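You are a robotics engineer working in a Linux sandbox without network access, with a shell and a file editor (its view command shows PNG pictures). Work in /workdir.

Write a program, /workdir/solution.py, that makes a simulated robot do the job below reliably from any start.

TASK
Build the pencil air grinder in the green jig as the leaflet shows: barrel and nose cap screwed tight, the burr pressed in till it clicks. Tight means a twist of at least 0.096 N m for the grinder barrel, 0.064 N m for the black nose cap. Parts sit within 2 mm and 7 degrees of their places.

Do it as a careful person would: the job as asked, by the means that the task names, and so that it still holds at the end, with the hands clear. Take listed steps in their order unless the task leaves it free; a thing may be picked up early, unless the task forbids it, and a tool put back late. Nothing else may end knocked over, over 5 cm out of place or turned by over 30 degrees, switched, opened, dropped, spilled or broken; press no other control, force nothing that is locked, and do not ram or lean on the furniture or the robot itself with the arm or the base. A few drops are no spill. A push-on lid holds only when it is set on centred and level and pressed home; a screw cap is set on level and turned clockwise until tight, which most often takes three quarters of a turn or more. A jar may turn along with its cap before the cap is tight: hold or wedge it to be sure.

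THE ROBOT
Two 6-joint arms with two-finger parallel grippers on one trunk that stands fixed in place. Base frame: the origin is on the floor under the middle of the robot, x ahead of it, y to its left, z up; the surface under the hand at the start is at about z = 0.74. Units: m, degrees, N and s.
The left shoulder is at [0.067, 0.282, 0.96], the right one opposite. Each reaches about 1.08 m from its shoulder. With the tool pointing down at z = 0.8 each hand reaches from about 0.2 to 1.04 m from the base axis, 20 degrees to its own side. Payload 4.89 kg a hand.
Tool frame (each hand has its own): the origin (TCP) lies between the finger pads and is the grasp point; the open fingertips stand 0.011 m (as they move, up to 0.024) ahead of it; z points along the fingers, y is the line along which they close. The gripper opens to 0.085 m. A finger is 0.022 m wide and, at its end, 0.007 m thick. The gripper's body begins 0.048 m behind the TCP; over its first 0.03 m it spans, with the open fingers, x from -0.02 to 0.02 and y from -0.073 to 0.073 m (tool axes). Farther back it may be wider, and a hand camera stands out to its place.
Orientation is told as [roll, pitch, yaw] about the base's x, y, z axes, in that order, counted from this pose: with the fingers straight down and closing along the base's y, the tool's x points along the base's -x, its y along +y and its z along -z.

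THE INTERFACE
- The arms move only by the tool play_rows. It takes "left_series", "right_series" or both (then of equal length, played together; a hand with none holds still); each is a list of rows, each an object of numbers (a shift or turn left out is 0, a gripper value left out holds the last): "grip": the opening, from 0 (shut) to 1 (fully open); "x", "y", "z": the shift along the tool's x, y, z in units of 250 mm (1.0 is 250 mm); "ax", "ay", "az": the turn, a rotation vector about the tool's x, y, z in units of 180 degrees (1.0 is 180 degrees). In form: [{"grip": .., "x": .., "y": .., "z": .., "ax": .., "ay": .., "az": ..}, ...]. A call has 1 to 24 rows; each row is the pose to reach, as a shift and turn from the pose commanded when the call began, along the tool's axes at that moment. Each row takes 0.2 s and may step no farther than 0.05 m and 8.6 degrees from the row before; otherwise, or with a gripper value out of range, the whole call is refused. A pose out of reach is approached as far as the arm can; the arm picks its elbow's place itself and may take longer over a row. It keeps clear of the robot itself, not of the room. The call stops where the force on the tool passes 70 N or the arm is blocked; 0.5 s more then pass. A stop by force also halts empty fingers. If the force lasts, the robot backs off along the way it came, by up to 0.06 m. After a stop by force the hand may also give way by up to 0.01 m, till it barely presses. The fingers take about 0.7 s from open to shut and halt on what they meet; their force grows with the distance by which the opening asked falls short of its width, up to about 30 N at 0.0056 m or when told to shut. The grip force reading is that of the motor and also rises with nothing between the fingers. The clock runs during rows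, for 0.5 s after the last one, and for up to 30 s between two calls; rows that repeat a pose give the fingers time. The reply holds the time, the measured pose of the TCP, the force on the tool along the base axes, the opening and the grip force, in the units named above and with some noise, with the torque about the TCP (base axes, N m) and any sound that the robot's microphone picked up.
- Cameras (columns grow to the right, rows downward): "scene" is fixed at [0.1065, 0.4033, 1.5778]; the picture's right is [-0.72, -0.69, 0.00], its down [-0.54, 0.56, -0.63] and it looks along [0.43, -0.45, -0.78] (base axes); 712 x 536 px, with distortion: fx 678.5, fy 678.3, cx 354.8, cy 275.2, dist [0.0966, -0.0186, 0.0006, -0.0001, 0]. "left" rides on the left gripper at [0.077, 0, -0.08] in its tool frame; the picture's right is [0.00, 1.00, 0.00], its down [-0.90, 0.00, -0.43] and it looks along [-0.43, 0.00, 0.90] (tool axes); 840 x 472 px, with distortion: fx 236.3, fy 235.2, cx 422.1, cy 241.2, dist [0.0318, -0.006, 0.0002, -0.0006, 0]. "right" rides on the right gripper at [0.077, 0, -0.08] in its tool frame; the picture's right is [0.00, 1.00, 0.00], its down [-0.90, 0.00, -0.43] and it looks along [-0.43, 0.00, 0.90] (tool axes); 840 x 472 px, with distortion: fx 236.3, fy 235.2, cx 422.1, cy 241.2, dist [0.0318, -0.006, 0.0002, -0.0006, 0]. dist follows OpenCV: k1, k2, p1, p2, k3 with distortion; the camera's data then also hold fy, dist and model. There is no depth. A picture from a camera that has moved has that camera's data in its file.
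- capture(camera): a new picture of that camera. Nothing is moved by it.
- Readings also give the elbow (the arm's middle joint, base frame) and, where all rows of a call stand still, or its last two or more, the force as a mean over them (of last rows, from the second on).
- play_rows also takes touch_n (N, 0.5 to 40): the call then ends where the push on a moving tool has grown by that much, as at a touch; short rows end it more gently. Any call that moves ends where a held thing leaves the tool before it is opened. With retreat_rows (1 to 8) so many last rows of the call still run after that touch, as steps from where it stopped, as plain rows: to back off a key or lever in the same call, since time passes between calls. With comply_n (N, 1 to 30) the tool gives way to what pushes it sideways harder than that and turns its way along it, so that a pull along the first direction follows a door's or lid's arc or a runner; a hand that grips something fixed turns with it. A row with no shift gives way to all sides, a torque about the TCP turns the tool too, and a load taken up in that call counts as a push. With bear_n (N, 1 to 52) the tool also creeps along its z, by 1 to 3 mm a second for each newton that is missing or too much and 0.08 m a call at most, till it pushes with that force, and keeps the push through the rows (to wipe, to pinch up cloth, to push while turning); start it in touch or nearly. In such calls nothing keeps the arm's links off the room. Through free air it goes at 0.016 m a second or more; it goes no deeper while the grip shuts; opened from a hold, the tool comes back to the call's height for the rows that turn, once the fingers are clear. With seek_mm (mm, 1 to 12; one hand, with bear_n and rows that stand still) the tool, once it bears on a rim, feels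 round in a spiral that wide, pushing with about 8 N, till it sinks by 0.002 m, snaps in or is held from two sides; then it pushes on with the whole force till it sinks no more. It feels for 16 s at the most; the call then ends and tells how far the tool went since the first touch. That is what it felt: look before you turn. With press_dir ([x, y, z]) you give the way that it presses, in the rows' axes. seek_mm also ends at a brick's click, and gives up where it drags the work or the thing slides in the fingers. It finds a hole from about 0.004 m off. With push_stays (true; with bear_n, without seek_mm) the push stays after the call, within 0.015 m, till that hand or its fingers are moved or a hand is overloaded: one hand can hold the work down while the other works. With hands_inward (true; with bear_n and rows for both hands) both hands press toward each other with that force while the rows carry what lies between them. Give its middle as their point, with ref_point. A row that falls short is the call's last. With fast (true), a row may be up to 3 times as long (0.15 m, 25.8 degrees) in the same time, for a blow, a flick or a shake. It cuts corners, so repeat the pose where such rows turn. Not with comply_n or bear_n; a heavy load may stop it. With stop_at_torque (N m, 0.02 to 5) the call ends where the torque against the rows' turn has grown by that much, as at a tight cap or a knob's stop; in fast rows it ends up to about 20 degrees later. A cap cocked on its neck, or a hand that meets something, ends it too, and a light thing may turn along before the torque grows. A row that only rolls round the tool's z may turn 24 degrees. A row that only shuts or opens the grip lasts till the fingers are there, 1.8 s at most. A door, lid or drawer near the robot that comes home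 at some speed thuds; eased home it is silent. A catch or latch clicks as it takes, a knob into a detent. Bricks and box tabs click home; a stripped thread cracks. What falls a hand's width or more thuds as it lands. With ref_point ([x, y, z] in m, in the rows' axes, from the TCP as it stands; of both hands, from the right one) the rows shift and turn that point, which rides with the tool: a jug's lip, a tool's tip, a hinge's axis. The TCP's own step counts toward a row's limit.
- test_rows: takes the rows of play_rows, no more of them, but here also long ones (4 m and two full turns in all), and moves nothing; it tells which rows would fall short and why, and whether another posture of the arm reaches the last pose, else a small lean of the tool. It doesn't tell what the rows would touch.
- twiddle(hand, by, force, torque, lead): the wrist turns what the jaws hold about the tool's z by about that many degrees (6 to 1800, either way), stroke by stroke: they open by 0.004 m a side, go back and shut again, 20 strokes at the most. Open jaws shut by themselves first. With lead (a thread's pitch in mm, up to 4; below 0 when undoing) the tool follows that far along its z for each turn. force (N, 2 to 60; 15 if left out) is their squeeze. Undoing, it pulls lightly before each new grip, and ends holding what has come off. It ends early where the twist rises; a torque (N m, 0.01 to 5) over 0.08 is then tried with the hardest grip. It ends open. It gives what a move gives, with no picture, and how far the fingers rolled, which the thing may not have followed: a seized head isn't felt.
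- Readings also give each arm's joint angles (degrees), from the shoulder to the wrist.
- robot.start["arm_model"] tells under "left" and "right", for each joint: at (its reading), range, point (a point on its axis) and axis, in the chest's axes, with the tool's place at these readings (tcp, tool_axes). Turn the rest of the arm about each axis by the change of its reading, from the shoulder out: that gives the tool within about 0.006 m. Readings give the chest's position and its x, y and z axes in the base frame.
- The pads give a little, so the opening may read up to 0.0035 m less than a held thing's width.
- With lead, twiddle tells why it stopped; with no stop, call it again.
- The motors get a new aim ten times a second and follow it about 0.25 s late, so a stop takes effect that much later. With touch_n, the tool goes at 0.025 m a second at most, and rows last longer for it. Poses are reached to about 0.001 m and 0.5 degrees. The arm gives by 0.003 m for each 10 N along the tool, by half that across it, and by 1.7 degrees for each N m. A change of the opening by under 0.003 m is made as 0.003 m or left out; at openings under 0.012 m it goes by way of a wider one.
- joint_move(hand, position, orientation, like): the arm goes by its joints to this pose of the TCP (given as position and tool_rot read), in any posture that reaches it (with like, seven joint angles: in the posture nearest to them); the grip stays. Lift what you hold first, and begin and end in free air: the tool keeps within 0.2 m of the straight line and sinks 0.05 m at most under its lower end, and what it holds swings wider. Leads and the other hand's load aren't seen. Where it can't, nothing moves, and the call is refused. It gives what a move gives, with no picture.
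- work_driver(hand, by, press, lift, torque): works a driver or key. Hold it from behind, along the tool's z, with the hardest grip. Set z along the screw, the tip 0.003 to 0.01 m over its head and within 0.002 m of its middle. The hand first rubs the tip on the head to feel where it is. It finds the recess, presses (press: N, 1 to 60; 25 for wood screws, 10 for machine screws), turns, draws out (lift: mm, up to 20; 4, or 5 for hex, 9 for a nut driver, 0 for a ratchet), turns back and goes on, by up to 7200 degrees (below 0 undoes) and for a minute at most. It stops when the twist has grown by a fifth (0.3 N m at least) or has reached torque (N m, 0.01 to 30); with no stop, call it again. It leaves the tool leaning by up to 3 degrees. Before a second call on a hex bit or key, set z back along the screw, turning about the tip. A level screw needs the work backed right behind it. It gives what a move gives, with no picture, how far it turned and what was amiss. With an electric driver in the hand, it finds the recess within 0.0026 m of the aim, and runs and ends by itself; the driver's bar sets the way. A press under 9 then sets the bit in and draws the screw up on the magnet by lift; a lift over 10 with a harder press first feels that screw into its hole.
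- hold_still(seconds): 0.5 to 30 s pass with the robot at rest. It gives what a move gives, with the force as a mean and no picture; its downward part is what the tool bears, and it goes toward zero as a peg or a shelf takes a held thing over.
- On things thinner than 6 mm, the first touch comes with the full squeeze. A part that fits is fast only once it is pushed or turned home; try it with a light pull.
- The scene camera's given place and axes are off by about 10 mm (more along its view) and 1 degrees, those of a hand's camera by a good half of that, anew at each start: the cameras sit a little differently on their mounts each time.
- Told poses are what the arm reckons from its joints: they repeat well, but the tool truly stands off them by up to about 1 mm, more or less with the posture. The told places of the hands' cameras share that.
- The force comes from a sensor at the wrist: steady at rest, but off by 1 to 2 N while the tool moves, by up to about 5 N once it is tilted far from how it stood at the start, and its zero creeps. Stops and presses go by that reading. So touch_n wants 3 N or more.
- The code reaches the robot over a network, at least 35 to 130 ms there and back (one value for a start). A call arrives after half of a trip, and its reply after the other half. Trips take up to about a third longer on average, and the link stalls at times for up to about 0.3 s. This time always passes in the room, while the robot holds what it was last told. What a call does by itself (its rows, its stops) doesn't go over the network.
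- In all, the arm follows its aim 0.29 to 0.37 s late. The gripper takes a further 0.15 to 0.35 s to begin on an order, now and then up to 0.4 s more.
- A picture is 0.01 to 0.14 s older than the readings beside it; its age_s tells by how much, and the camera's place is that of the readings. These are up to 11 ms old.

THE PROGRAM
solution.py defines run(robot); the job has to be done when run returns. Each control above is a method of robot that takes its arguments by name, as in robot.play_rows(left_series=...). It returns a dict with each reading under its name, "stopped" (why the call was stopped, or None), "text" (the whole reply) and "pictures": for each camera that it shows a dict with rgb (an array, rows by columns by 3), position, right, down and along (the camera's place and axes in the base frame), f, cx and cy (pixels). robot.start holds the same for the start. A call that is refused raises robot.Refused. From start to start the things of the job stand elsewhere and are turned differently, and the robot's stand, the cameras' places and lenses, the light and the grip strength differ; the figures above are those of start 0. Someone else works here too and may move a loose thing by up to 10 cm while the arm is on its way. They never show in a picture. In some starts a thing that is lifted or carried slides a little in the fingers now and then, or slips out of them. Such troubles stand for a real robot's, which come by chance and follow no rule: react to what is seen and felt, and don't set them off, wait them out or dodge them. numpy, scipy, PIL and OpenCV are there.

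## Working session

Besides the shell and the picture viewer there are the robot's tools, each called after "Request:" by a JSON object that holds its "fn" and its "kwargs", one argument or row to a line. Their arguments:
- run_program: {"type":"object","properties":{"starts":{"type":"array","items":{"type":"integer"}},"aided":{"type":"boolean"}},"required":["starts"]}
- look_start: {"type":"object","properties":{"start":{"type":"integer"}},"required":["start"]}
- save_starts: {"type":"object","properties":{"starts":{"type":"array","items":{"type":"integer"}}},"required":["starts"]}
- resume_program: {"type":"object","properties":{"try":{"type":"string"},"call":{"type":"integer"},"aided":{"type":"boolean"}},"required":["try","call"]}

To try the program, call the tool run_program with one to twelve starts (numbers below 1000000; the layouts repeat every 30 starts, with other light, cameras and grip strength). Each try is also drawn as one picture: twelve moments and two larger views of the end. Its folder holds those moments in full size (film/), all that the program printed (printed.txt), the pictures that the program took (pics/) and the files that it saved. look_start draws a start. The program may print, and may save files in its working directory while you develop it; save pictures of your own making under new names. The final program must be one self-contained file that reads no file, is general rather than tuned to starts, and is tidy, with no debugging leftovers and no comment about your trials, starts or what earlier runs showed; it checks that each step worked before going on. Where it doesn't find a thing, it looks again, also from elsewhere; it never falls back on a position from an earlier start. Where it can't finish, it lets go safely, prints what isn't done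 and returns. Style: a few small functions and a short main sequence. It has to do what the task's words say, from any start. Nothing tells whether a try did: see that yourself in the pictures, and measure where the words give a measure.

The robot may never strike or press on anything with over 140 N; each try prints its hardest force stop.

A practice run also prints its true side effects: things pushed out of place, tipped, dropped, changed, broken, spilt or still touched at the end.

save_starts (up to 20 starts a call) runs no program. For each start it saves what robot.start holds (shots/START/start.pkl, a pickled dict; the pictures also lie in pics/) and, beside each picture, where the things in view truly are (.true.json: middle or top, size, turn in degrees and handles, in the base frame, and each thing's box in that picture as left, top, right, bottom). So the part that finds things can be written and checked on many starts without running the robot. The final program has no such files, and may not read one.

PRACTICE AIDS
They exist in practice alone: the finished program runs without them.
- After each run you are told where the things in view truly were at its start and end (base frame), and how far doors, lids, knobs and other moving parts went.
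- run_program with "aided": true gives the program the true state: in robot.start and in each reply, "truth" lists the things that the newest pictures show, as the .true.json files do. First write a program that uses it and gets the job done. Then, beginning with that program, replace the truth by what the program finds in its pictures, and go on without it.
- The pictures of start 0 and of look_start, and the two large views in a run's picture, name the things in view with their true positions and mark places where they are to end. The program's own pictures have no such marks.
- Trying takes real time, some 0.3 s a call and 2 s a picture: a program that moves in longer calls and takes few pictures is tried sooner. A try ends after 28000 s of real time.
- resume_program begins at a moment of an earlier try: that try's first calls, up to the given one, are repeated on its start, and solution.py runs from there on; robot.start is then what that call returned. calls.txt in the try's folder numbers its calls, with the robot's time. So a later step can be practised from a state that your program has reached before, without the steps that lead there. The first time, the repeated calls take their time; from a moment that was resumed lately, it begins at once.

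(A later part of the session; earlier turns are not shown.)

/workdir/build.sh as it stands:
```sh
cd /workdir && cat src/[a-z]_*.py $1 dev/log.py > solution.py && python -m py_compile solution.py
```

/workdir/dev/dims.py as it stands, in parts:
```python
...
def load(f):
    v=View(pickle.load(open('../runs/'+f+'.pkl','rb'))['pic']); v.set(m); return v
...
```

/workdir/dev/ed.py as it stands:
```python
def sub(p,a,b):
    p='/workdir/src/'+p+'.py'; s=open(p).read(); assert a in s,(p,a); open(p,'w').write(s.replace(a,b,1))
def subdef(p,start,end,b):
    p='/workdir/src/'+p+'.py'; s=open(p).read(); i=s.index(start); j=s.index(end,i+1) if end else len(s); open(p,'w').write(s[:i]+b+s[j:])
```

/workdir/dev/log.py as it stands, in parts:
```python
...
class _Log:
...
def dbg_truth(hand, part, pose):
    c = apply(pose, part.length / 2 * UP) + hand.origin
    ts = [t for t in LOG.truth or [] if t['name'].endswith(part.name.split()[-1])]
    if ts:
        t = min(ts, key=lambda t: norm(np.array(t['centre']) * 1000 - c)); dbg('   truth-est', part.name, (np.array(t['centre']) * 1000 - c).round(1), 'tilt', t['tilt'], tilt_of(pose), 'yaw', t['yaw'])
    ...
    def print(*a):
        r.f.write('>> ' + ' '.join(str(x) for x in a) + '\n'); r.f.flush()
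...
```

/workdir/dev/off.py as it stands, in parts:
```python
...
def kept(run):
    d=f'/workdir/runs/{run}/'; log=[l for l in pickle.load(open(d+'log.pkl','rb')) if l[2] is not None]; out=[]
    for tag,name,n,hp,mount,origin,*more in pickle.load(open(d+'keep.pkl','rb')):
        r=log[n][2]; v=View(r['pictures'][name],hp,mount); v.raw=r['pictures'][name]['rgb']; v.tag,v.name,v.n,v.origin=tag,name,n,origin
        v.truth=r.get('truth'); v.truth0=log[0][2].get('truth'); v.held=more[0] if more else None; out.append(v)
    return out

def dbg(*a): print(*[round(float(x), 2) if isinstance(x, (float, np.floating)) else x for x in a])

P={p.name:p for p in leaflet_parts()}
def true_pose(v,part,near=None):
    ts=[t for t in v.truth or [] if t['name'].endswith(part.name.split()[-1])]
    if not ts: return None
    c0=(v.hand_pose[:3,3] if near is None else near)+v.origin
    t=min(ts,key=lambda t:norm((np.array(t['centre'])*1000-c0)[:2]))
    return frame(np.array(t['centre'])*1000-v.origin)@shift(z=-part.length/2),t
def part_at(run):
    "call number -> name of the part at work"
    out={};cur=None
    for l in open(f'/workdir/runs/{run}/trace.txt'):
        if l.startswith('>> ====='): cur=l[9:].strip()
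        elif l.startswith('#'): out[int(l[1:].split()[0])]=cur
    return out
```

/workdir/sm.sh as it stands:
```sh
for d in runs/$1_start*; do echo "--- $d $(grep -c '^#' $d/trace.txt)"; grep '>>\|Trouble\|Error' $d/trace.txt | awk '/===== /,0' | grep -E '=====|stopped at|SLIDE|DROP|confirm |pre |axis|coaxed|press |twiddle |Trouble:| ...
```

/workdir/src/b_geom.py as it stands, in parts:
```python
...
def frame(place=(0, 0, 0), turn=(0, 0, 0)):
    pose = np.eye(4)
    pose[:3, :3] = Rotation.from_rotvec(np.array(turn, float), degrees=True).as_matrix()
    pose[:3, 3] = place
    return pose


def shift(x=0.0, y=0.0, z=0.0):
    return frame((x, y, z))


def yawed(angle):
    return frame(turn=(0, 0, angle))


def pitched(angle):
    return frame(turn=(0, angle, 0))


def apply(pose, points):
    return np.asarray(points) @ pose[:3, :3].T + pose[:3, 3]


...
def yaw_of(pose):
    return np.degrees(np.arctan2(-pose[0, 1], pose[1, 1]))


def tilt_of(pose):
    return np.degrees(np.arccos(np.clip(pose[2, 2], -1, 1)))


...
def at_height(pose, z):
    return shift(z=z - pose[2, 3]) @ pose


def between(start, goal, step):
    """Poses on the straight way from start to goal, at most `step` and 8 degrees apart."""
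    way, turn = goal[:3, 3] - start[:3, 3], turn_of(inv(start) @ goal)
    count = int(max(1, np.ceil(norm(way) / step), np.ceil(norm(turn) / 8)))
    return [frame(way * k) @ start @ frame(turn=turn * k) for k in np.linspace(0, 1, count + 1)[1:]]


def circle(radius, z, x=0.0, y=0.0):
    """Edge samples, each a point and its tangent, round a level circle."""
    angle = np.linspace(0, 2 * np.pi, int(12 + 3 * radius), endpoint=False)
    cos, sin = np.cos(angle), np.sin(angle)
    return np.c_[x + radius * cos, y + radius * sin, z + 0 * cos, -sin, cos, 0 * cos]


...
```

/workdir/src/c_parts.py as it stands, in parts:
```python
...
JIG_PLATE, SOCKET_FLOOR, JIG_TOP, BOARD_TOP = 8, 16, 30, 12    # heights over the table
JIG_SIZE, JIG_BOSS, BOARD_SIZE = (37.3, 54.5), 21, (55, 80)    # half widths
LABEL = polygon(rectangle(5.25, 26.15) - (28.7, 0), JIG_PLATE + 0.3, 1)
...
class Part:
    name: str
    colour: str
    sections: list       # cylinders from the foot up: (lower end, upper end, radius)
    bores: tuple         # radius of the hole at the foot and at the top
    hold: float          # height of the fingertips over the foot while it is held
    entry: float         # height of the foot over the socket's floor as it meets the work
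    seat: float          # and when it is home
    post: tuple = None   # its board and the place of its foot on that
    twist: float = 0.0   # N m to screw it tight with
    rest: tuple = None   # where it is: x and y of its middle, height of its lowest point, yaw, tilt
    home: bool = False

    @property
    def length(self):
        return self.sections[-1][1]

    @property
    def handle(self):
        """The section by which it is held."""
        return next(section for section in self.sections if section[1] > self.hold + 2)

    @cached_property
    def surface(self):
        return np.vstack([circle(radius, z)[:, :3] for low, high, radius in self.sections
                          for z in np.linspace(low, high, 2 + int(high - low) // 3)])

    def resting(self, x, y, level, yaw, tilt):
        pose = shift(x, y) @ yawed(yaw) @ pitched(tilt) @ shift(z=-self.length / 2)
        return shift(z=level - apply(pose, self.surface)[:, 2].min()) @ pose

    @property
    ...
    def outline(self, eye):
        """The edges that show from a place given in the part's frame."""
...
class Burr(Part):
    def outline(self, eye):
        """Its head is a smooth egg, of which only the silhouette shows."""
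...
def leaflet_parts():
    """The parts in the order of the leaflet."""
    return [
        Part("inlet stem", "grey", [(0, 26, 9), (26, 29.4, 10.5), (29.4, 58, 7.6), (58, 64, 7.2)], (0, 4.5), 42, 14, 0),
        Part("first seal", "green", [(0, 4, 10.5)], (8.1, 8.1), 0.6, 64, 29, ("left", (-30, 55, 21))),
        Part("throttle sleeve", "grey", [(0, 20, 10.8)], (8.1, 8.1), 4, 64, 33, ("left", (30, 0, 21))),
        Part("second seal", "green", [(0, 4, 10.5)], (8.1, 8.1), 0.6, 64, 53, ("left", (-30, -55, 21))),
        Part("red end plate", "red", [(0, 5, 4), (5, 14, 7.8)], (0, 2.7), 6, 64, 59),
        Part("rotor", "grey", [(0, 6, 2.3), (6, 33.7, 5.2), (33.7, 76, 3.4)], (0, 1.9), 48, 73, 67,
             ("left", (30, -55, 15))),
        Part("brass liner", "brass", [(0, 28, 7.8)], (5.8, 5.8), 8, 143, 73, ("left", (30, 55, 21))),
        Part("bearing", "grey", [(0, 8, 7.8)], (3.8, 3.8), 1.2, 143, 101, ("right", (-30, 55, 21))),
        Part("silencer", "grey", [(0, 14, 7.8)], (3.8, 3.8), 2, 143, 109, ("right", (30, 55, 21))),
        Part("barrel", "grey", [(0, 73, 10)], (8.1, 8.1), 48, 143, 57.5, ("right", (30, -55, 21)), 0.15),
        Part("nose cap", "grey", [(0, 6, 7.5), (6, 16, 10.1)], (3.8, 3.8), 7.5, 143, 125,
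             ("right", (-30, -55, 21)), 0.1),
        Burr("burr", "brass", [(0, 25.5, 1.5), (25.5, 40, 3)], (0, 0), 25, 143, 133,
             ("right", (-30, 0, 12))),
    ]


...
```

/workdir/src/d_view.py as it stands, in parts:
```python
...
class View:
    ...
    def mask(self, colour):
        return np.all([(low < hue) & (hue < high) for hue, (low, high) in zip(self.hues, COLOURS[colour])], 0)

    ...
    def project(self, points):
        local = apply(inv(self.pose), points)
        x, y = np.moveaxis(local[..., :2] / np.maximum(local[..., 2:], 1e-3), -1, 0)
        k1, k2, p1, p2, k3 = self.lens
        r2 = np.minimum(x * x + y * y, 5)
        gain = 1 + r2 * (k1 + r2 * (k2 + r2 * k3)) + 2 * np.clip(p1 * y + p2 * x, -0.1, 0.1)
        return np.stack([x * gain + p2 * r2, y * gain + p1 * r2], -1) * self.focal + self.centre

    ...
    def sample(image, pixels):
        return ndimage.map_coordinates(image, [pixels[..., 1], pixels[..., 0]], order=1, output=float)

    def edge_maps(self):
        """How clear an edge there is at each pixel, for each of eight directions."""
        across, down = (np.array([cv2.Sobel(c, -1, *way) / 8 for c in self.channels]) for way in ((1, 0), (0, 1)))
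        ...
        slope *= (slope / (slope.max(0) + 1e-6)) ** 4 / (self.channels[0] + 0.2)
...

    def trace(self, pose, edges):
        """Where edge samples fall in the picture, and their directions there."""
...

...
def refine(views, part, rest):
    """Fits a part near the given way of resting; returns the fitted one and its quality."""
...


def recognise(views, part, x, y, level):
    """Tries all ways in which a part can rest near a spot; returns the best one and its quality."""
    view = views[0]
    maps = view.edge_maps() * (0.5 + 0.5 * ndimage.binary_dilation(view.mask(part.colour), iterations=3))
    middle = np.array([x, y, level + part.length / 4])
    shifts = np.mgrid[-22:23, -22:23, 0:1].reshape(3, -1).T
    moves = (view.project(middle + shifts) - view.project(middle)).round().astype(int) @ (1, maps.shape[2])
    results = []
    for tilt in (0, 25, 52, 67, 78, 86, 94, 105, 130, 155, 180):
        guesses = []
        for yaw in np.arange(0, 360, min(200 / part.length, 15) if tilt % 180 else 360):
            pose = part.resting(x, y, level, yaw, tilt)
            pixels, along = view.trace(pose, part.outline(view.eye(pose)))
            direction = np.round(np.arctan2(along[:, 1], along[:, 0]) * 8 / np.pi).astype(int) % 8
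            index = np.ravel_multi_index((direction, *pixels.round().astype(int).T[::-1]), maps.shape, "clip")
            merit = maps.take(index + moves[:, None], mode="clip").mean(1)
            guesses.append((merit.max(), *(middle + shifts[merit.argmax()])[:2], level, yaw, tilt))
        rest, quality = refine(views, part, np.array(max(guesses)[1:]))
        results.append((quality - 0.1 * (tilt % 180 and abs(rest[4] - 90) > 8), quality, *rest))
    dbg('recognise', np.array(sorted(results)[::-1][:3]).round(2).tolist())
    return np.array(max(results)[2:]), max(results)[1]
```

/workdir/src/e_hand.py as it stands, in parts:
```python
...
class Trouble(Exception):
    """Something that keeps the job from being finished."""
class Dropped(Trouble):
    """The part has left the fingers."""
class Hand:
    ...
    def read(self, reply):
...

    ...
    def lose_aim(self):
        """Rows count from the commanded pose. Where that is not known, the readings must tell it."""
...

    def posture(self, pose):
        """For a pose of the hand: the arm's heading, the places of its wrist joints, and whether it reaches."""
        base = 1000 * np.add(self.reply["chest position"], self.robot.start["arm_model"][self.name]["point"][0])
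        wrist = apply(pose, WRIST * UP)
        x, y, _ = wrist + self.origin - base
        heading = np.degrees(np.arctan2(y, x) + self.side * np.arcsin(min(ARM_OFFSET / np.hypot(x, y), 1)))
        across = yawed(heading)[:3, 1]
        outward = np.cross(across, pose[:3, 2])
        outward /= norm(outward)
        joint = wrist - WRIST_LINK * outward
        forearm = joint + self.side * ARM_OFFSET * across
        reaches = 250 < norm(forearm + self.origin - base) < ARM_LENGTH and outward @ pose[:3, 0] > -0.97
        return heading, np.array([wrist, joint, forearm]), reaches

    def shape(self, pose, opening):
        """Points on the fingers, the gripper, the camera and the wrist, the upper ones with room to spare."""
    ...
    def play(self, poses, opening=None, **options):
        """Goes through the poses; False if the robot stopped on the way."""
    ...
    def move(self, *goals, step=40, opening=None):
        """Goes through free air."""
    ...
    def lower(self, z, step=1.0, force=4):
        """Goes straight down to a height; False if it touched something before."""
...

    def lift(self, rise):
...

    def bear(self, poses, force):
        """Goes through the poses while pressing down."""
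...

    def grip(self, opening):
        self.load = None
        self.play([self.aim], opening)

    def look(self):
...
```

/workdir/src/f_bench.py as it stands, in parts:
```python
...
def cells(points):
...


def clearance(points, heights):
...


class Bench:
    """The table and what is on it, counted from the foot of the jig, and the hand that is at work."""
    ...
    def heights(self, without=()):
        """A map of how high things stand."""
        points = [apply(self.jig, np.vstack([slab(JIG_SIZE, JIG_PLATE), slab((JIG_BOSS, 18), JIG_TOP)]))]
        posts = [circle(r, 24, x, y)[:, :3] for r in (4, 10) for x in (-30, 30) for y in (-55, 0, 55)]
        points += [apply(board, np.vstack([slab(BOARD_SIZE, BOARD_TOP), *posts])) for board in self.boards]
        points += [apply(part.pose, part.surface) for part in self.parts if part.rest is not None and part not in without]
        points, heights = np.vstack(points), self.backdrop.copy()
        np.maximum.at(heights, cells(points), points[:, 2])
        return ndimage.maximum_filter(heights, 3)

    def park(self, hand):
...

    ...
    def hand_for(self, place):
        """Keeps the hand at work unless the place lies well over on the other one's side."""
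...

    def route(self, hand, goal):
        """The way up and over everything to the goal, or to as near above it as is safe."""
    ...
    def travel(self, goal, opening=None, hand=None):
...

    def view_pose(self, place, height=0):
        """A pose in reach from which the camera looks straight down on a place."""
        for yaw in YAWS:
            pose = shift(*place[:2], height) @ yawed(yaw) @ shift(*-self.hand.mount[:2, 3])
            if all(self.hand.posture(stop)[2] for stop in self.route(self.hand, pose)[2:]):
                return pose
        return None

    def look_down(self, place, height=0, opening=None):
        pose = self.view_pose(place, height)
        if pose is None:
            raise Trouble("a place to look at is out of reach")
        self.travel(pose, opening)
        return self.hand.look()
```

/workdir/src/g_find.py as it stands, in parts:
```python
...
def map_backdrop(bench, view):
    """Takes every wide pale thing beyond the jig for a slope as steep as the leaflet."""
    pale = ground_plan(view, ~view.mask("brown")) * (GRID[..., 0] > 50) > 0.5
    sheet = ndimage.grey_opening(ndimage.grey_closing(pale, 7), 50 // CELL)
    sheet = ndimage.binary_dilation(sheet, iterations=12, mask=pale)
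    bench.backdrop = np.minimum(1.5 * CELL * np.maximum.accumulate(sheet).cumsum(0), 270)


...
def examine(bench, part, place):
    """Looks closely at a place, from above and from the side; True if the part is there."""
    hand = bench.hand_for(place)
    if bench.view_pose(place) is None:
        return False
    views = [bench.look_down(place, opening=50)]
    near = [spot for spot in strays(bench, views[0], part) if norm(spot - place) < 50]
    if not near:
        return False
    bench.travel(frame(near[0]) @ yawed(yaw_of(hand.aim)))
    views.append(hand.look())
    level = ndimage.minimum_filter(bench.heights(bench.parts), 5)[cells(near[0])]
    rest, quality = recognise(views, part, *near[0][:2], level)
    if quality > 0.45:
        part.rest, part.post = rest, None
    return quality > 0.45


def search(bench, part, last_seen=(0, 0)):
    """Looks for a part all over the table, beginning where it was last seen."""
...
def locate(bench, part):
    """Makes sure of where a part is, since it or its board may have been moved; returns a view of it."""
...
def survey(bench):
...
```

```bash
cd /workdir && python - <<'E'
import pickle
log=pickle.load(open('runs/014_start1/log.pkl','rb'))
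print({k:v for k,v in log[2][2].items() if not k.startswith(('left','right','text'))}); print(list(log[0][2].keys()))
exec(open('dev/ed.py').read())
sub('c_parts','''    twist: float = 0.0   # N m to screw it tight with
''','''    stroke: float = 0.0  # the last of its way, which it is screwed or pressed
    twist: float = 0.0   # N m to screw it tight with
''')
sub('c_parts','(30, -55, 21)), 0.15)','(30, -55, 21)), 4, 0.16)')
sub('c_parts','(-30, -55, 21)), 0.1)','(-30, -55, 21)), 2.5, 0.12)')
sub('c_parts','("right", (-30, 0, 12)))','("right", (-30, 0, 12)), 1.5)')
sub('c_parts','Part("barrel", "grey", [(0, 73, 10)], (8.1, 8.1), 48, 143, 57.5, ','Part("barrel", "grey", [(0, 63, 10), (63, 65, 10), (65, 73, 10)], (8.1, 8.1), 48, 143, 57.5,\n             ')
sub('c_parts','''    @cached_property
    def surface''','''    @property
    def can_stand(self):
        return self.sections[0][2] > 3

    @cached_property
    def surface''')
subdef('d_view','def recognise(',None,'''def recognise(views, part, x, y, levels):
    """Tries all ways in which a part can rest near a spot; returns the best one and its quality."""
    view = views[0]
    maps = view.edge_maps() * (0.5 + 0.5 * ndimage.binary_dilation(view.mask(part.colour), iterations=3))
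    middle = np.array([x, y, np.mean(levels) + part.length / 4])
    shifts = np.mgrid[-22:23, -22:23, 0:1].reshape(3, -1).T
    moves = (view.project(middle + shifts) - view.project(middle)).round().astype(int) @ (1, maps.shape[2])
    results = []
    for tilt in (0, 25, 52, 70, 90) if len(part.sections) == 1 else (0, 25, 52, 67, 78, 86, 94, 105, 130, 155, 180):
        guesses = []
        for yaw in np.arange(0, 360, min(200 / part.length, 15) if tilt % 180 else 360):
            pose = part.resting(x, y, np.mean(levels), yaw, tilt)
            pixels, along = view.trace(pose, part.outline(view.eye(pose)))
            direction = np.round(np.arctan2(along[:, 1], along[:, 0]) * 8 / np.pi).astype(int) % 8
            index = np.ravel_multi_index((direction, *pixels.round().astype(int).T[::-1]), maps.shape, "clip")
            merit = maps.take(index + moves[:, None], mode="clip").mean(1)
            guesses.append((merit.max(), *(middle + shifts[merit.argmax()])[:2], yaw))
        _, *place, yaw = max(guesses)
        for level in levels:
            rest, quality = refine(views, part, np.array([*place, level, yaw, tilt]))
            results.append((quality - 0.1 * (tilt % 180 and abs(rest[4] - 90) > 8), quality, *rest))
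    dbg('recognise', np.array(sorted(results)[::-1][:3]).round(2).tolist())
    return np.array(max(results)[2:]), max(results)[1]


def slide_between(before, after, part, held):
    """How far a held part has slid along its axis from one picture to the other."""
    edges = part.outline(before.eye(before.hand_pose @ held))
    points = edges[abs(before.trace(before.hand_pose @ held, edges)[1][:, 0]) > 0.6, :3]

    def look_of_edges(view, slides):
        pixels = view.project(apply(view.hand_pose @ held, points + slides[:, None, None] * UP))
        pixels = pixels[:, :, None] + np.arange(-1.5, 2)[:, None] * (0, 1)
        slopes = [np.gradient(channel, axis=0) / (view.channels[0] + 0.2) for channel in view.channels]
        values = np.hstack([view.sample(np.tanh(12 * slope), pixels).reshape(len(slides), -1) for slope in slopes])
        return values / norm(values, axis=1, keepdims=True)

    slides = 0.3 * np.arange(-50, 1)
    likeness = look_of_edges(after, slides) @ look_of_edges(before, slides)[-1]
    dbg('likeness', likeness[-1], likeness.max(), slides[likeness.argmax()])
    return slides[np.argmax(likeness + 0.15 * (slides == 0))]
''')
sub('e_hand','''        outward /= norm(outward)
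''','''        unfolded = norm(outward) > 0.3
        outward /= norm(outward) + 1e-9
''')
sub('e_hand','''< ARM_LENGTH and outward @ pose[:3, 0] > -0.97
        return heading, np.array([wrist, joint, forearm]), reaches''','''< ARM_LENGTH and outward @ pose[:3, 0] > -0.97
        return heading, np.array([wrist, joint, forearm]), reaches and unfolded''')
sub('f_bench','posts = [circle(r, 24, x, y)[:, :3] for r in (4, 10) for x','posts = [circle(r, z, x, y)[:, :3] for r, z in [(2, 24), (6, 21), (9.5, 21)] for x')
subdef('f_bench','    def view_pose(','    def look_down(','''    def can_reach(self, goal):
        return all(self.hand.posture(pose)[2] for pose in [goal] + self.route(self.hand, goal)[2:])

    def view_pose(self, place, height=0):
        """A pose in reach from which the camera looks straight down on a place."""
        poses = (shift(*place[:2], height) @ yawed(yaw) @ shift(*-self.hand.mount[:2, 3]) for yaw in YAWS)
        return next(filter(self.can_reach, poses), None)

''')
sub('g_find','''    bench.travel(frame(near[0]) @ yawed(yaw_of(hand.aim)))
    views.append(hand.look())
    level = ndimage.minimum_filter(bench.heights(bench.parts), 5)[cells(near[0])]
    rest, quality = recognise(views, part, *near[0][:2], level)
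''','''    views.append(bench.look_down(near[0] - (90, 0, 0)))
    levels = set(bench.heights(bench.parts)[norm(GRID - near[0], axis=2) < 10 + part.length / 4].round())
    rest, quality = recognise(views, part, *near[0][:2], [level for level in levels if level in LEVELS])
    dbg_truth(bench.hand, part, part.resting(*rest))
''')
sub('g_find','''    hand = bench.hand_for(place)
    if bench.view_pose(place) is None:''','''    bench.hand_for(place)
    if bench.view_pose(place) is None:''')
sub('c_parts','JIG_SIZE, JIG_BOSS','POST_SHOULDER, POST_TOP = 21, 24\nLEVELS = 0, JIG_PLATE, BOARD_TOP, POST_SHOULDER, POST_TOP, JIG_TOP\nJIG_SIZE, JIG_BOSS')
sub('g_find','''    bench.backdrop = np.minimum(''','''    sheet = ndimage.maximum_filter(sheet, 20 // CELL)
    bench.backdrop = np.minimum(''')
E
cat > src/h_handle.py <<'E'


# ---------------------------------------------------------------- taking and setting down

def grasps(part):
    """Ways to take a part as it rests, best first: poses of the hand in the part's frame."""
    _, _, level, yaw, tilt = part.rest
    if tilt == 0:
        for aside, turn in product((0, 4, -4, 7, -7), YAWS):
            yield shift(z=part.hold) @ yawed(turn) @ shift(aside)
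        return
    middle = apply(part.pose, np.mean(part.handle[:2]) * UP)
    room = middle[2] - level - 0.7
    ways = [(turn, -28) for turn in YAWS if tilt == 180]    # leaning back leaves the most room to turn it
    ways += [(180, -28), (180, -20)] * (part.can_stand and tilt > 60)
    ways += [(turn + flip, 0) for turn in YAWS[:13] for flip in (180, 0)]
    for (turn, pitch), depth, slide in product(ways, (4, 2), (0, 5, -5)):
        sin, _, cos = abs(pitched(pitch)[:3, 2])
        aside = slide + (max(0, 11 - (room - depth * cos) / sin) if pitch else 0)    # a pad's corner dips
        if abs(aside) < 8:
            yield inv(part.pose) @ frame(middle) @ yawed(yaw + turn) @ pitched(pitch) @ shift(aside, 0, -min(depth, room))


def choose_grasp(bench, part):
    """The first grasp that has room, else the least cramped one, and the opening for it."""
    hand, heights, cramped = bench.hand, bench.heights([part]), []
    for grasp in grasps(part):
        pose, points = part.pose @ grasp, apply(inv(grasp), part.surface)
        if not hand.posture(at_height(pose, 130))[2]:
            continue
        width = 2 * abs(points[(points[:, 2] > 1) & (abs(points[:, 0]) < 12), 1]).max()
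        for opening in width + 14, width + 7:
            swept = np.vstack([hand.shape(pose, opening), hand.shape(pose, width)])
            overlap = (heights[cells(swept)] - swept[:, 2]).clip(0).sum()
            if overlap == 0:
                return grasp, opening
            cramped.append((overlap, grasp, opening))
    if not cramped:
        raise Trouble(f"the {part.name} is out of reach")
    dbg('CRAMPED', min(way[0] for way in cramped))
    return min(cramped, key=lambda way: way[0])[1:]


def take(bench, part):
    """Finds a part and takes hold of it; False if that did not work out."""
    top_view = locate(bench, part)
    hand = bench.hand
    grasp, opening = choose_grasp(bench, part)
    above = at_height(part.pose @ grasp, apply(part.pose, part.surface)[:, 2].max() + 16)
    bench.travel(above, opening)
    hand.move(above, step=25)
    view = hand.look()
    rest, quality = refine([view], part, part.rest)
    dbg('pre', rest - part.rest, quality)
    if quality < 0.35:
        return False
    part.rest = refine([top_view, view], part, part.rest)[0]
    dbg_truth(hand, part, part.pose)
    pose = part.pose @ grasp
    hand.move(at_height(pose, above[2, 3] - 6))
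    if not hand.lower(pose[2, 3], 2.5):
        hand.lift(0.5)
    if hand.pose[2, 3] < pose[2, 3] + 2.5:
        hand.grip(0)
    if not 2 < hand.width < opening - 3:
        dbg('MISSED')
        let_go(hand, opening)
        return False
    x, _, z = (inv(hand.pose) @ pose)[:3, 3]
    hand.load, hand.held, part.post = part, shift(x, 0, z) @ inv(grasp), None
    dbg('held', x, z, hand.width)
    return True


def let_go(hand, opening=None):
    hand.grip(opening or hand.width + 10)
    hand.lift(30)


def put_down(bench):
    """Sets the held part on a free spot of the table, as near to upright as the hand can turn it."""
    hand, part = bench.hand, bench.hand.load
    heights = bench.heights([part])
    room = ndimage.distance_transform_edt(heights == 0, CELL)
    merit = (4 * np.minimum(room, 60) - norm(GRID - (-110, 30 * hand.side, 0), axis=2))[::15, ::15]
    spots = GRID[::15, ::15].reshape(-1, 3)[np.argsort(-merit, axis=None)[:12]]
    tilt = np.degrees(np.arctan2(hand.held[0, 2], hand.held[2, 2]))
    pitches = [pitch for pitch in (-tilt, -tilt - 90) if -30 < pitch < 76 and abs(hand.held[1, 2]) < 0.1] + [0]
    yaws = sorted(YAWS, key=lambda yaw: abs(abs(yaw) - 75 * (abs(tilt) > 30)))
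    for pitch, spot, yaw in product(pitches, spots, yaws):
        pose = frame(spot) @ yawed(yaw) @ pitched(pitch)
        pose = shift(z=-apply(pose @ hand.held, part.surface)[:, 2].min()) @ pose
        if clearance(hand.shape(pose, hand.width + 12), heights) > -6 and bench.can_reach(pose):
            break
    dbg('put down', spot, yaw, pitch)
    bench.travel(pose)
    hand.move(shift(z=16) @ pose, step=25)
    hand.lower(pose[2, 3] - 8, force=3)
    middle = apply(hand.pose @ hand.held, part.length / 2 * UP)
    let_go(hand)
    return middle * (1, 1, 0)


def set_aside(bench):
    """Puts the held part down and sees how it has come to rest."""
    part = bench.hand.load
    place, part.rest = put_down(bench), None
    if not examine(bench, part, place):
        search(bench, part, place[:2])


# ---------------------------------------------------------------- fitting

def work_axis(bench):
    """Where the top of the work stands, as the hand at work sees it."""
    built = [part for part in bench.parts if part.home]
    if not built:
        return np.zeros(2)
    top = max(built, key=lambda part: part.seat + part.length)
    height = SOCKET_FLOOR + top.seat + top.length - 0.6
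    rims = np.vstack([circle(radius, height) for radius in (top.sections[-1][2], top.bores[1])])
    for place in (0, 0), (-25, 0), (0, 25):
        view = bench.look_down(place, height)
        fits = [fit([view], lambda _: rims, lambda v, _: shift(*v), [2, 2], (2, 1.5, 1.5), [shift(x, y)])
                for x, y in product(np.arange(-2, 2.1, 0.8), repeat=2)]
        axis, quality = max(fits, key=lambda result: result[1])
        dbg('axis', axis, quality)
        dbg_truth(bench.hand, top, shift(*axis, SOCKET_FLOOR + top.seat))
        if quality > 0.4:
            return axis
    raise Trouble(f"the {top.name} is no longer in its place")


def foot_height(hand):
    """How high the held part's foot is over the socket's floor."""
    return (hand.pose @ hand.held)[2, 3] - SOCKET_FLOOR


def bring_over(bench, axis, before):
    """Carries the held part to just above the work, allowing for any slide since the picture `before`."""
    hand, part = bench.hand, bench.hand.load
    heights = bench.heights([other for other in bench.parts if other.home or other is part])
    straight = yaw_of(inv(hand.held))
    poses = [shift(*axis, SOCKET_FLOOR + part.seat) @ yawed(yaw - straight) @ inv(hand.held) for yaw in YAWS]
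    rise = shift(z=part.entry - part.seat + 4)
    roomy = (rise @ pose for pose in poses if clearance(hand.shape(pose, 40), heights) > 0)
    above = next(filter(bench.can_reach, roomy), None)
    if above is None:
        raise Trouble(f"there is no room to bring the {part.name} to the jig")
    bench.travel(shift(z=12) @ above)
    slide = slide_between(before, hand.look(), part, hand.held)
    if slide: dbg('SLIDE', slide)
    hand.held = hand.held @ shift(z=slide)
    dbg_truth(hand, part, hand.pose @ hand.held)
    hand.move(shift(z=-slide) @ above, step=10)
    miss = axis - (hand.pose @ hand.held)[:2, 3]
    hand.play([shift(*0.6 * miss) @ hand.aim])


def sink(hand):
    """Lowers the held part until it touches; returns how much higher it is than it should get."""
    part, floor = hand.load, hand.pose[2, 3] - foot_height(hand)
    stop = part.seat + part.stroke
    for z, step in (part.entry - 2, 0.6), (stop + 3, 2), (stop - 4, 1):
        if hand.aim[2, 3] > floor + z and not hand.lower(floor + z, step, 3):
            break
    dbg('stopped at', round(foot_height(hand), 1))
    return foot_height(hand) - stop


def coax(hand, turns):
    """Turns the held part about its axis under a light push; True once it sinks."""
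    caught_at = foot_height(hand)
    for turn in turns:
        axis = frame((hand.aim @ hand.held)[:3, 3])
        hand.bear([axis @ yawed(angle) @ inv(axis) @ hand.aim for angle in np.linspace(0, turn, 7)], 5)
        dbg('coaxed', round(foot_height(hand), 1))
        if foot_height(hand) < caught_at - 2.5:
            return True
    return False


def insert(bench):
    """Lowers the held part into or over the work, shifting it where it catches; True once it is down."""
    hand, part, start = bench.hand, bench.hand.load, bench.hand.aim
    hexagonal = part is bench.parts[0]
    slack = 8 if hexagonal else 2.2    # a hexagon that is half way in slides down when it is let go
    shifts = [radius * yawed(yaw_of(start) + angle)[:3, 0]
              for radius, step in [(0, 360), (0.9, 60), (1.8, 45)] + [(2.8, 30)] * (tilt_of(start) > 10)
              for angle in sorted(range(0, 360, step), key=lambda angle: angle % 180)]
    for way in shifts:
        if way.any():
            hand.lift(2.5)
            hand.play(between(hand.aim, at_height(frame(way) @ start, hand.aim[2, 3]), 1))
        short = sink(hand)
        entered = hexagonal or foot_height(hand) < part.entry - 2
        if short > slack and entered and coax(hand, [14] * 5 if hexagonal else [8]):
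            short = sink(hand)
        if short < slack:
            break
    if -3.5 < short < slack:
        return True
    hand.lift(start[2, 3] - hand.pose[2, 3])
    return False


def screw_tight(bench, part):
    """Takes the part squarely and screws it down; a thread that is tight too soon is undone and begun anew."""
    hand, rolled = bench.hand, 0
    pose = shift(z=part.stroke + part.hold) @ part.pose
    hand.move(pose, step=5)
    hand.grip(0)
    hand.bear([hand.aim] * 5, 5)
    for _ in range(6):
        rolled += hand.twiddle(1500, part.twist)
        dbg('twiddle', rolled)
        if "rose to the torque" in hand.reply["text"]:
            if rolled > 250 * part.stroke:
                return hand.lift(30)
            rolled = 0 * hand.twiddle(-rolled - 200, 2 * part.twist)
    raise Trouble(f"the {part.name} does not get tight")


def press_home(bench, part):
    """Presses on the top of the part with a fingertip until it snaps in."""
    hand = bench.hand
    hand.lift(30)
    top = shift(y=3.5, z=part.length) @ part.pose
    bench.travel(top, 0)
    hand.move(shift(z=6) @ top, step=10)
    hand.lower(top[2, 3] - 3, 0.6, 3)
    for force in 12, 20, 28, 38:
        hand.bear([hand.aim] * 10, force)
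        dbg('press', hand.pose[2, 3] - top[2, 3])
        if "snap" in hand.reply["text"] or "click" in hand.reply["text"]:
            return hand.lift(30)
    hand.lift(30)
    raise Trouble(f"the {part.name} was not heard to click")


def try_fitting(bench, part):
    """One go at putting a part on the work; False if it was not got hold of or had to be set aside."""
    hand = bench.hand_for(part.rest)
    needs_turning = part.rest[4] and part.can_stand
    axis = None if needs_turning else work_axis(bench)
    if not take(bench, part):
        return False
    hand = bench.hand
    before = hand.look()
    hand.lift(15)
    if axis is not None and not (part.rest[4] and part.can_stand) and abs(hand.held[1, 2]) < 0.1:
        bring_over(bench, axis, before)
        if insert(bench):
            hand.grip(hand.width + 10)
            part.rest = np.r_[axis, SOCKET_FLOOR + part.seat, 0, 0]
            return True
    set_aside(bench)
    return False


def fit_part(bench, part):
    dbg('=====', part.name)
    for _ in range(10):
        try:
            if try_fitting(bench, part):
                break
        except Dropped:
            dbg('DROPPED')
            bench.hand.grip(30)
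            search(bench, part, bench.hand.pose[:2, 3])
    else:
        raise Trouble(f"the {part.name} would not go in")
    if part.twist:
        screw_tight(bench, part)
    elif part.stroke:
        press_home(bench, part)
    else:
        bench.hand.lift(30)
    part.home = True


def run(robot):
    bench = Bench(robot)
    survey(bench)
    for part in bench.parts:
        fit_part(bench, part)
    bench.park(bench.hand)
E
python - <<'E'
exec(open('/workdir/dev/ed.py').read())
sub('e_hand','    def grip(','''    def twiddle(self, angle, torque):
        """Screws what is between the fingers down or up; returns how far they rolled."""
        self.read(self.robot.twiddle(hand=self.name, by=angle, force=20, torque=torque, lead=0.9 * np.sign(angle)))
        self.lose_aim()
        return self.reply["fingers rolled"]

    def grip(''')
E
cat > dev/t7.py <<'E'
exec(open('/workdir/dev/off.py').read())
for run in ['013_start4','013_start9','013_start0']:
    at=part_at(run)
    for v in kept(run):
        if at[v.n]=='barrel' and v.tag.startswith('take<'):
            p=P['barrel']; pose,t=true_pose(v,p); pose=p.resting(*refine([v],p,np.r_[pose[:2,3],21,0,0])[0])
            z=np.arange(58,70,.5); print((v.sample(v.channels[0],v.project(apply(pose,np.c_[-10+0*z,0*z,z])))*100).astype(int))
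print(z)
E
python dev/t7.py
```

```text
{'stopped': 'the twist at the wrist rose to the torque asked for', 'time': 598.1, 'chest position': [-0.0, -0.0001, 0.9599], 'chest axes': [[1.0, 0.0, 0.0], [0.0, 1.0, 0.0], [0.0, 0.0, 1.0]], 'fingers rolled': 406.0, 'strokes': 5, 'truth': [{'name': 'inlet stem', 'centre': [0.598, 0.025, 0.788], 'size': [0.021, 0.021, 0.064], 'yaw': 27.0, 'tilt': 0, 'foot_top_z': [0.756, 0.82]}, {'name': 'green seal', 'centre': [0.598, 0.025, 0.787], 'size': [0.021, 0.02, 0.004], 'yaw': -72.0, 'tilt': 0, 'foot_top_z': [0.785, 0.789]}, {'name': 'ribbed throttle sleeve', 'centre': [0.598, 0.025, 0.799], 'size': [0.022, 0.021, 0.02], 'yaw': -62.0, 'tilt': 0, 'foot_top_z': [0.789, 0.809]}, {'name': 'green seal', 'centre': [0.598, 0.025, 0.811], 'size': [0.021, 0.02, 0.004], 'yaw': -91.0, 'tilt': 0, 'foot_top_z': [0.809, 0.813]}, {'name': 'red end plate', 'centre': [0.598, 0.025, 0.822], 'size': [0.016, 0.016, 0.014], 'yaw': -162.0, 'tilt': 0, 'foot_top_z': [0.814, 0.829]}, {'name': 'vaned rotor', 'centre': [0.598, 0.025, 0.861], 'size': [0.011, 0.011, 0.076], 'yaw': -91.0, 'tilt': 0, 'foot_top_z': [0.823, 0.899]}, {'name': 'brass liner', 'centre': [0.598, 0.025, 0.843], 'size': [0.016, 0.015, 0.028], 'yaw': -91.0, 'tilt': 0, 'foot_top_z': [0.829, 0.857]}, {'name': 'blue-sealed bearing', 'centre': [0.598, 0.025, 0.861], 'size': [0.016, 0.015, 0.008], 'yaw': -126.0, 'tilt': 0, 'foot_top_z': [0.857, 0.865]}, {'name': 'white silencer', 'centre': [0.598, 0.025, 0.872], 'size': [0.016, 0.015, 0.014], 'yaw': -81.0, 'tilt': 0, 'foot_top_z': [0.865, 0.879]}, {'name': 'grinder barrel', 'centre': [0.598, 0.025, 0.85], 'size': [0.02, 0.02, 0.073], 'yaw': -81.0, 'tilt': 0, 'foot_top_z': [0.813, 0.886]}, {'name': 'black nose cap', 'centre': [0.657, -0.269, 0.769],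 'size': [0.021, 0.02, 0.016], 'yaw': -74.0, 'tilt': 0, 'foot_top_z': [0.761, 0.777]}, {'name': 'golden burr', 'centre': [0.642, -0.216, 0.772], 'size': [0.006, 0.006, 0.04], 'yaw': -74.0, 'tilt': 0, 'foot_top_z': [0.752, 0.792]}, {'name': 'left parts board', 'centre': [0.496, 0.126, 0.752], 'size': [0.16, 0.11, 0.024], 'yaw': -85.0, 'tilt': 0, 'foot_top_z': [0.74, 0.764]}, {'name': 'right parts board', 'centre': [0.671, -0.208, 0.752], 'size': [0.16, 0.11, 0.024], 'yaw': -74.0, 'tilt': 0, 'foot_top_z': [0.74, 0.764]}, {'name': 'leaflet', 'centre': [0.896, 0.038, 0.873], 'size': [0.42, 0.193, 0.265], 'yaw': -80.0, 'tilt': 0, 'foot_top_z': [0.74, 1.005]}], 'pictures': {}}
['stopped', 'text', 'time', 'left_position', 'left_tool_rot', 'left_ft_force', 'left_mean force', 'left_wrist_torque', 'left_grip_width', 'left_grasp_force', 'left_joint angles', 'left_elbow', 'right_position', 'right_tool_rot', 'right_ft_force', 'right_mean force', 'right_wrist_torque', 'right_grip_width', 'right_grasp_force', 'right_joint angles', 'right_elbow', 'chest position', 'chest axes', 'fingers rolled', 'strokes', 'truth', 'pictures', 'arm_model']
[104 105 105 103 101  99  93  87  80  74  67  65  68  71  77  84  91  94  98  98  98  98  97  96]
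[96 97 98 98 97 94 92 82 68 54 50 50 51 59 70 80 84 88 90 90 89 88 87 86]
[101 101 101 100  97  95  86  76  66  58  50  49  54  60  71  82  90  92  94  93  92  91  90  89]
[58.  58.5 59.  59.5 60.  60.5 61.  61.5 62.  62.5 63.  63.5 64.  64.5 65.  65.5 66.  66.5 67.  67.5 68.  68.5 69.  69.5]
```

```bash
cd /workdir && sed -i 's/\[(0, 63, 10), (63, 65, 10)/[(0, 62, 10), (62, 65, 10)/' src/c_parts.py && cat > dev/drop.py <<'E'

_travel = Bench.travel; _drops = {}; _rng = []
def travel(bench, goal, opening=None, hand=None):
    h = hand or bench.hand
    if not _rng: _rng.append(np.random.default_rng(int(h.robot.start['pictures']['left']['rgb'].sum())))
    rng = _rng[0]
    if h.load and h.load.name not in _drops:
        _drops[h.load.name] = 1
        if rng.random() < 0.7:
            poses = [h.aim]
            for g in bench.route(h, goal): poses += between(poses[-1], g, 40)
            poses = poses[1:]; k = int(rng.integers(0, max(1, len(poses) - 3)))
            if k > 18: h.play(poses[:k - 18]); poses = poses[k - 18:]; k = 18
            rows = h.rows(poses[:k + 4])
            for r in rows[h.name + '_series'][k:]: r['grip'] = (h.width + 4) / 85
            h.read(h.robot.play_rows(**rows)); h.lose_aim()
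            raise Dropped('test')
    return _travel(bench, goal, opening, hand)
Bench.travel = travel
E
sh build.sh dev/drop.py; sed -i 's/|put down|recognise/|put down|recognise|CRAMPED|MISSED/' sm.sh
```

```text
(no output)
```

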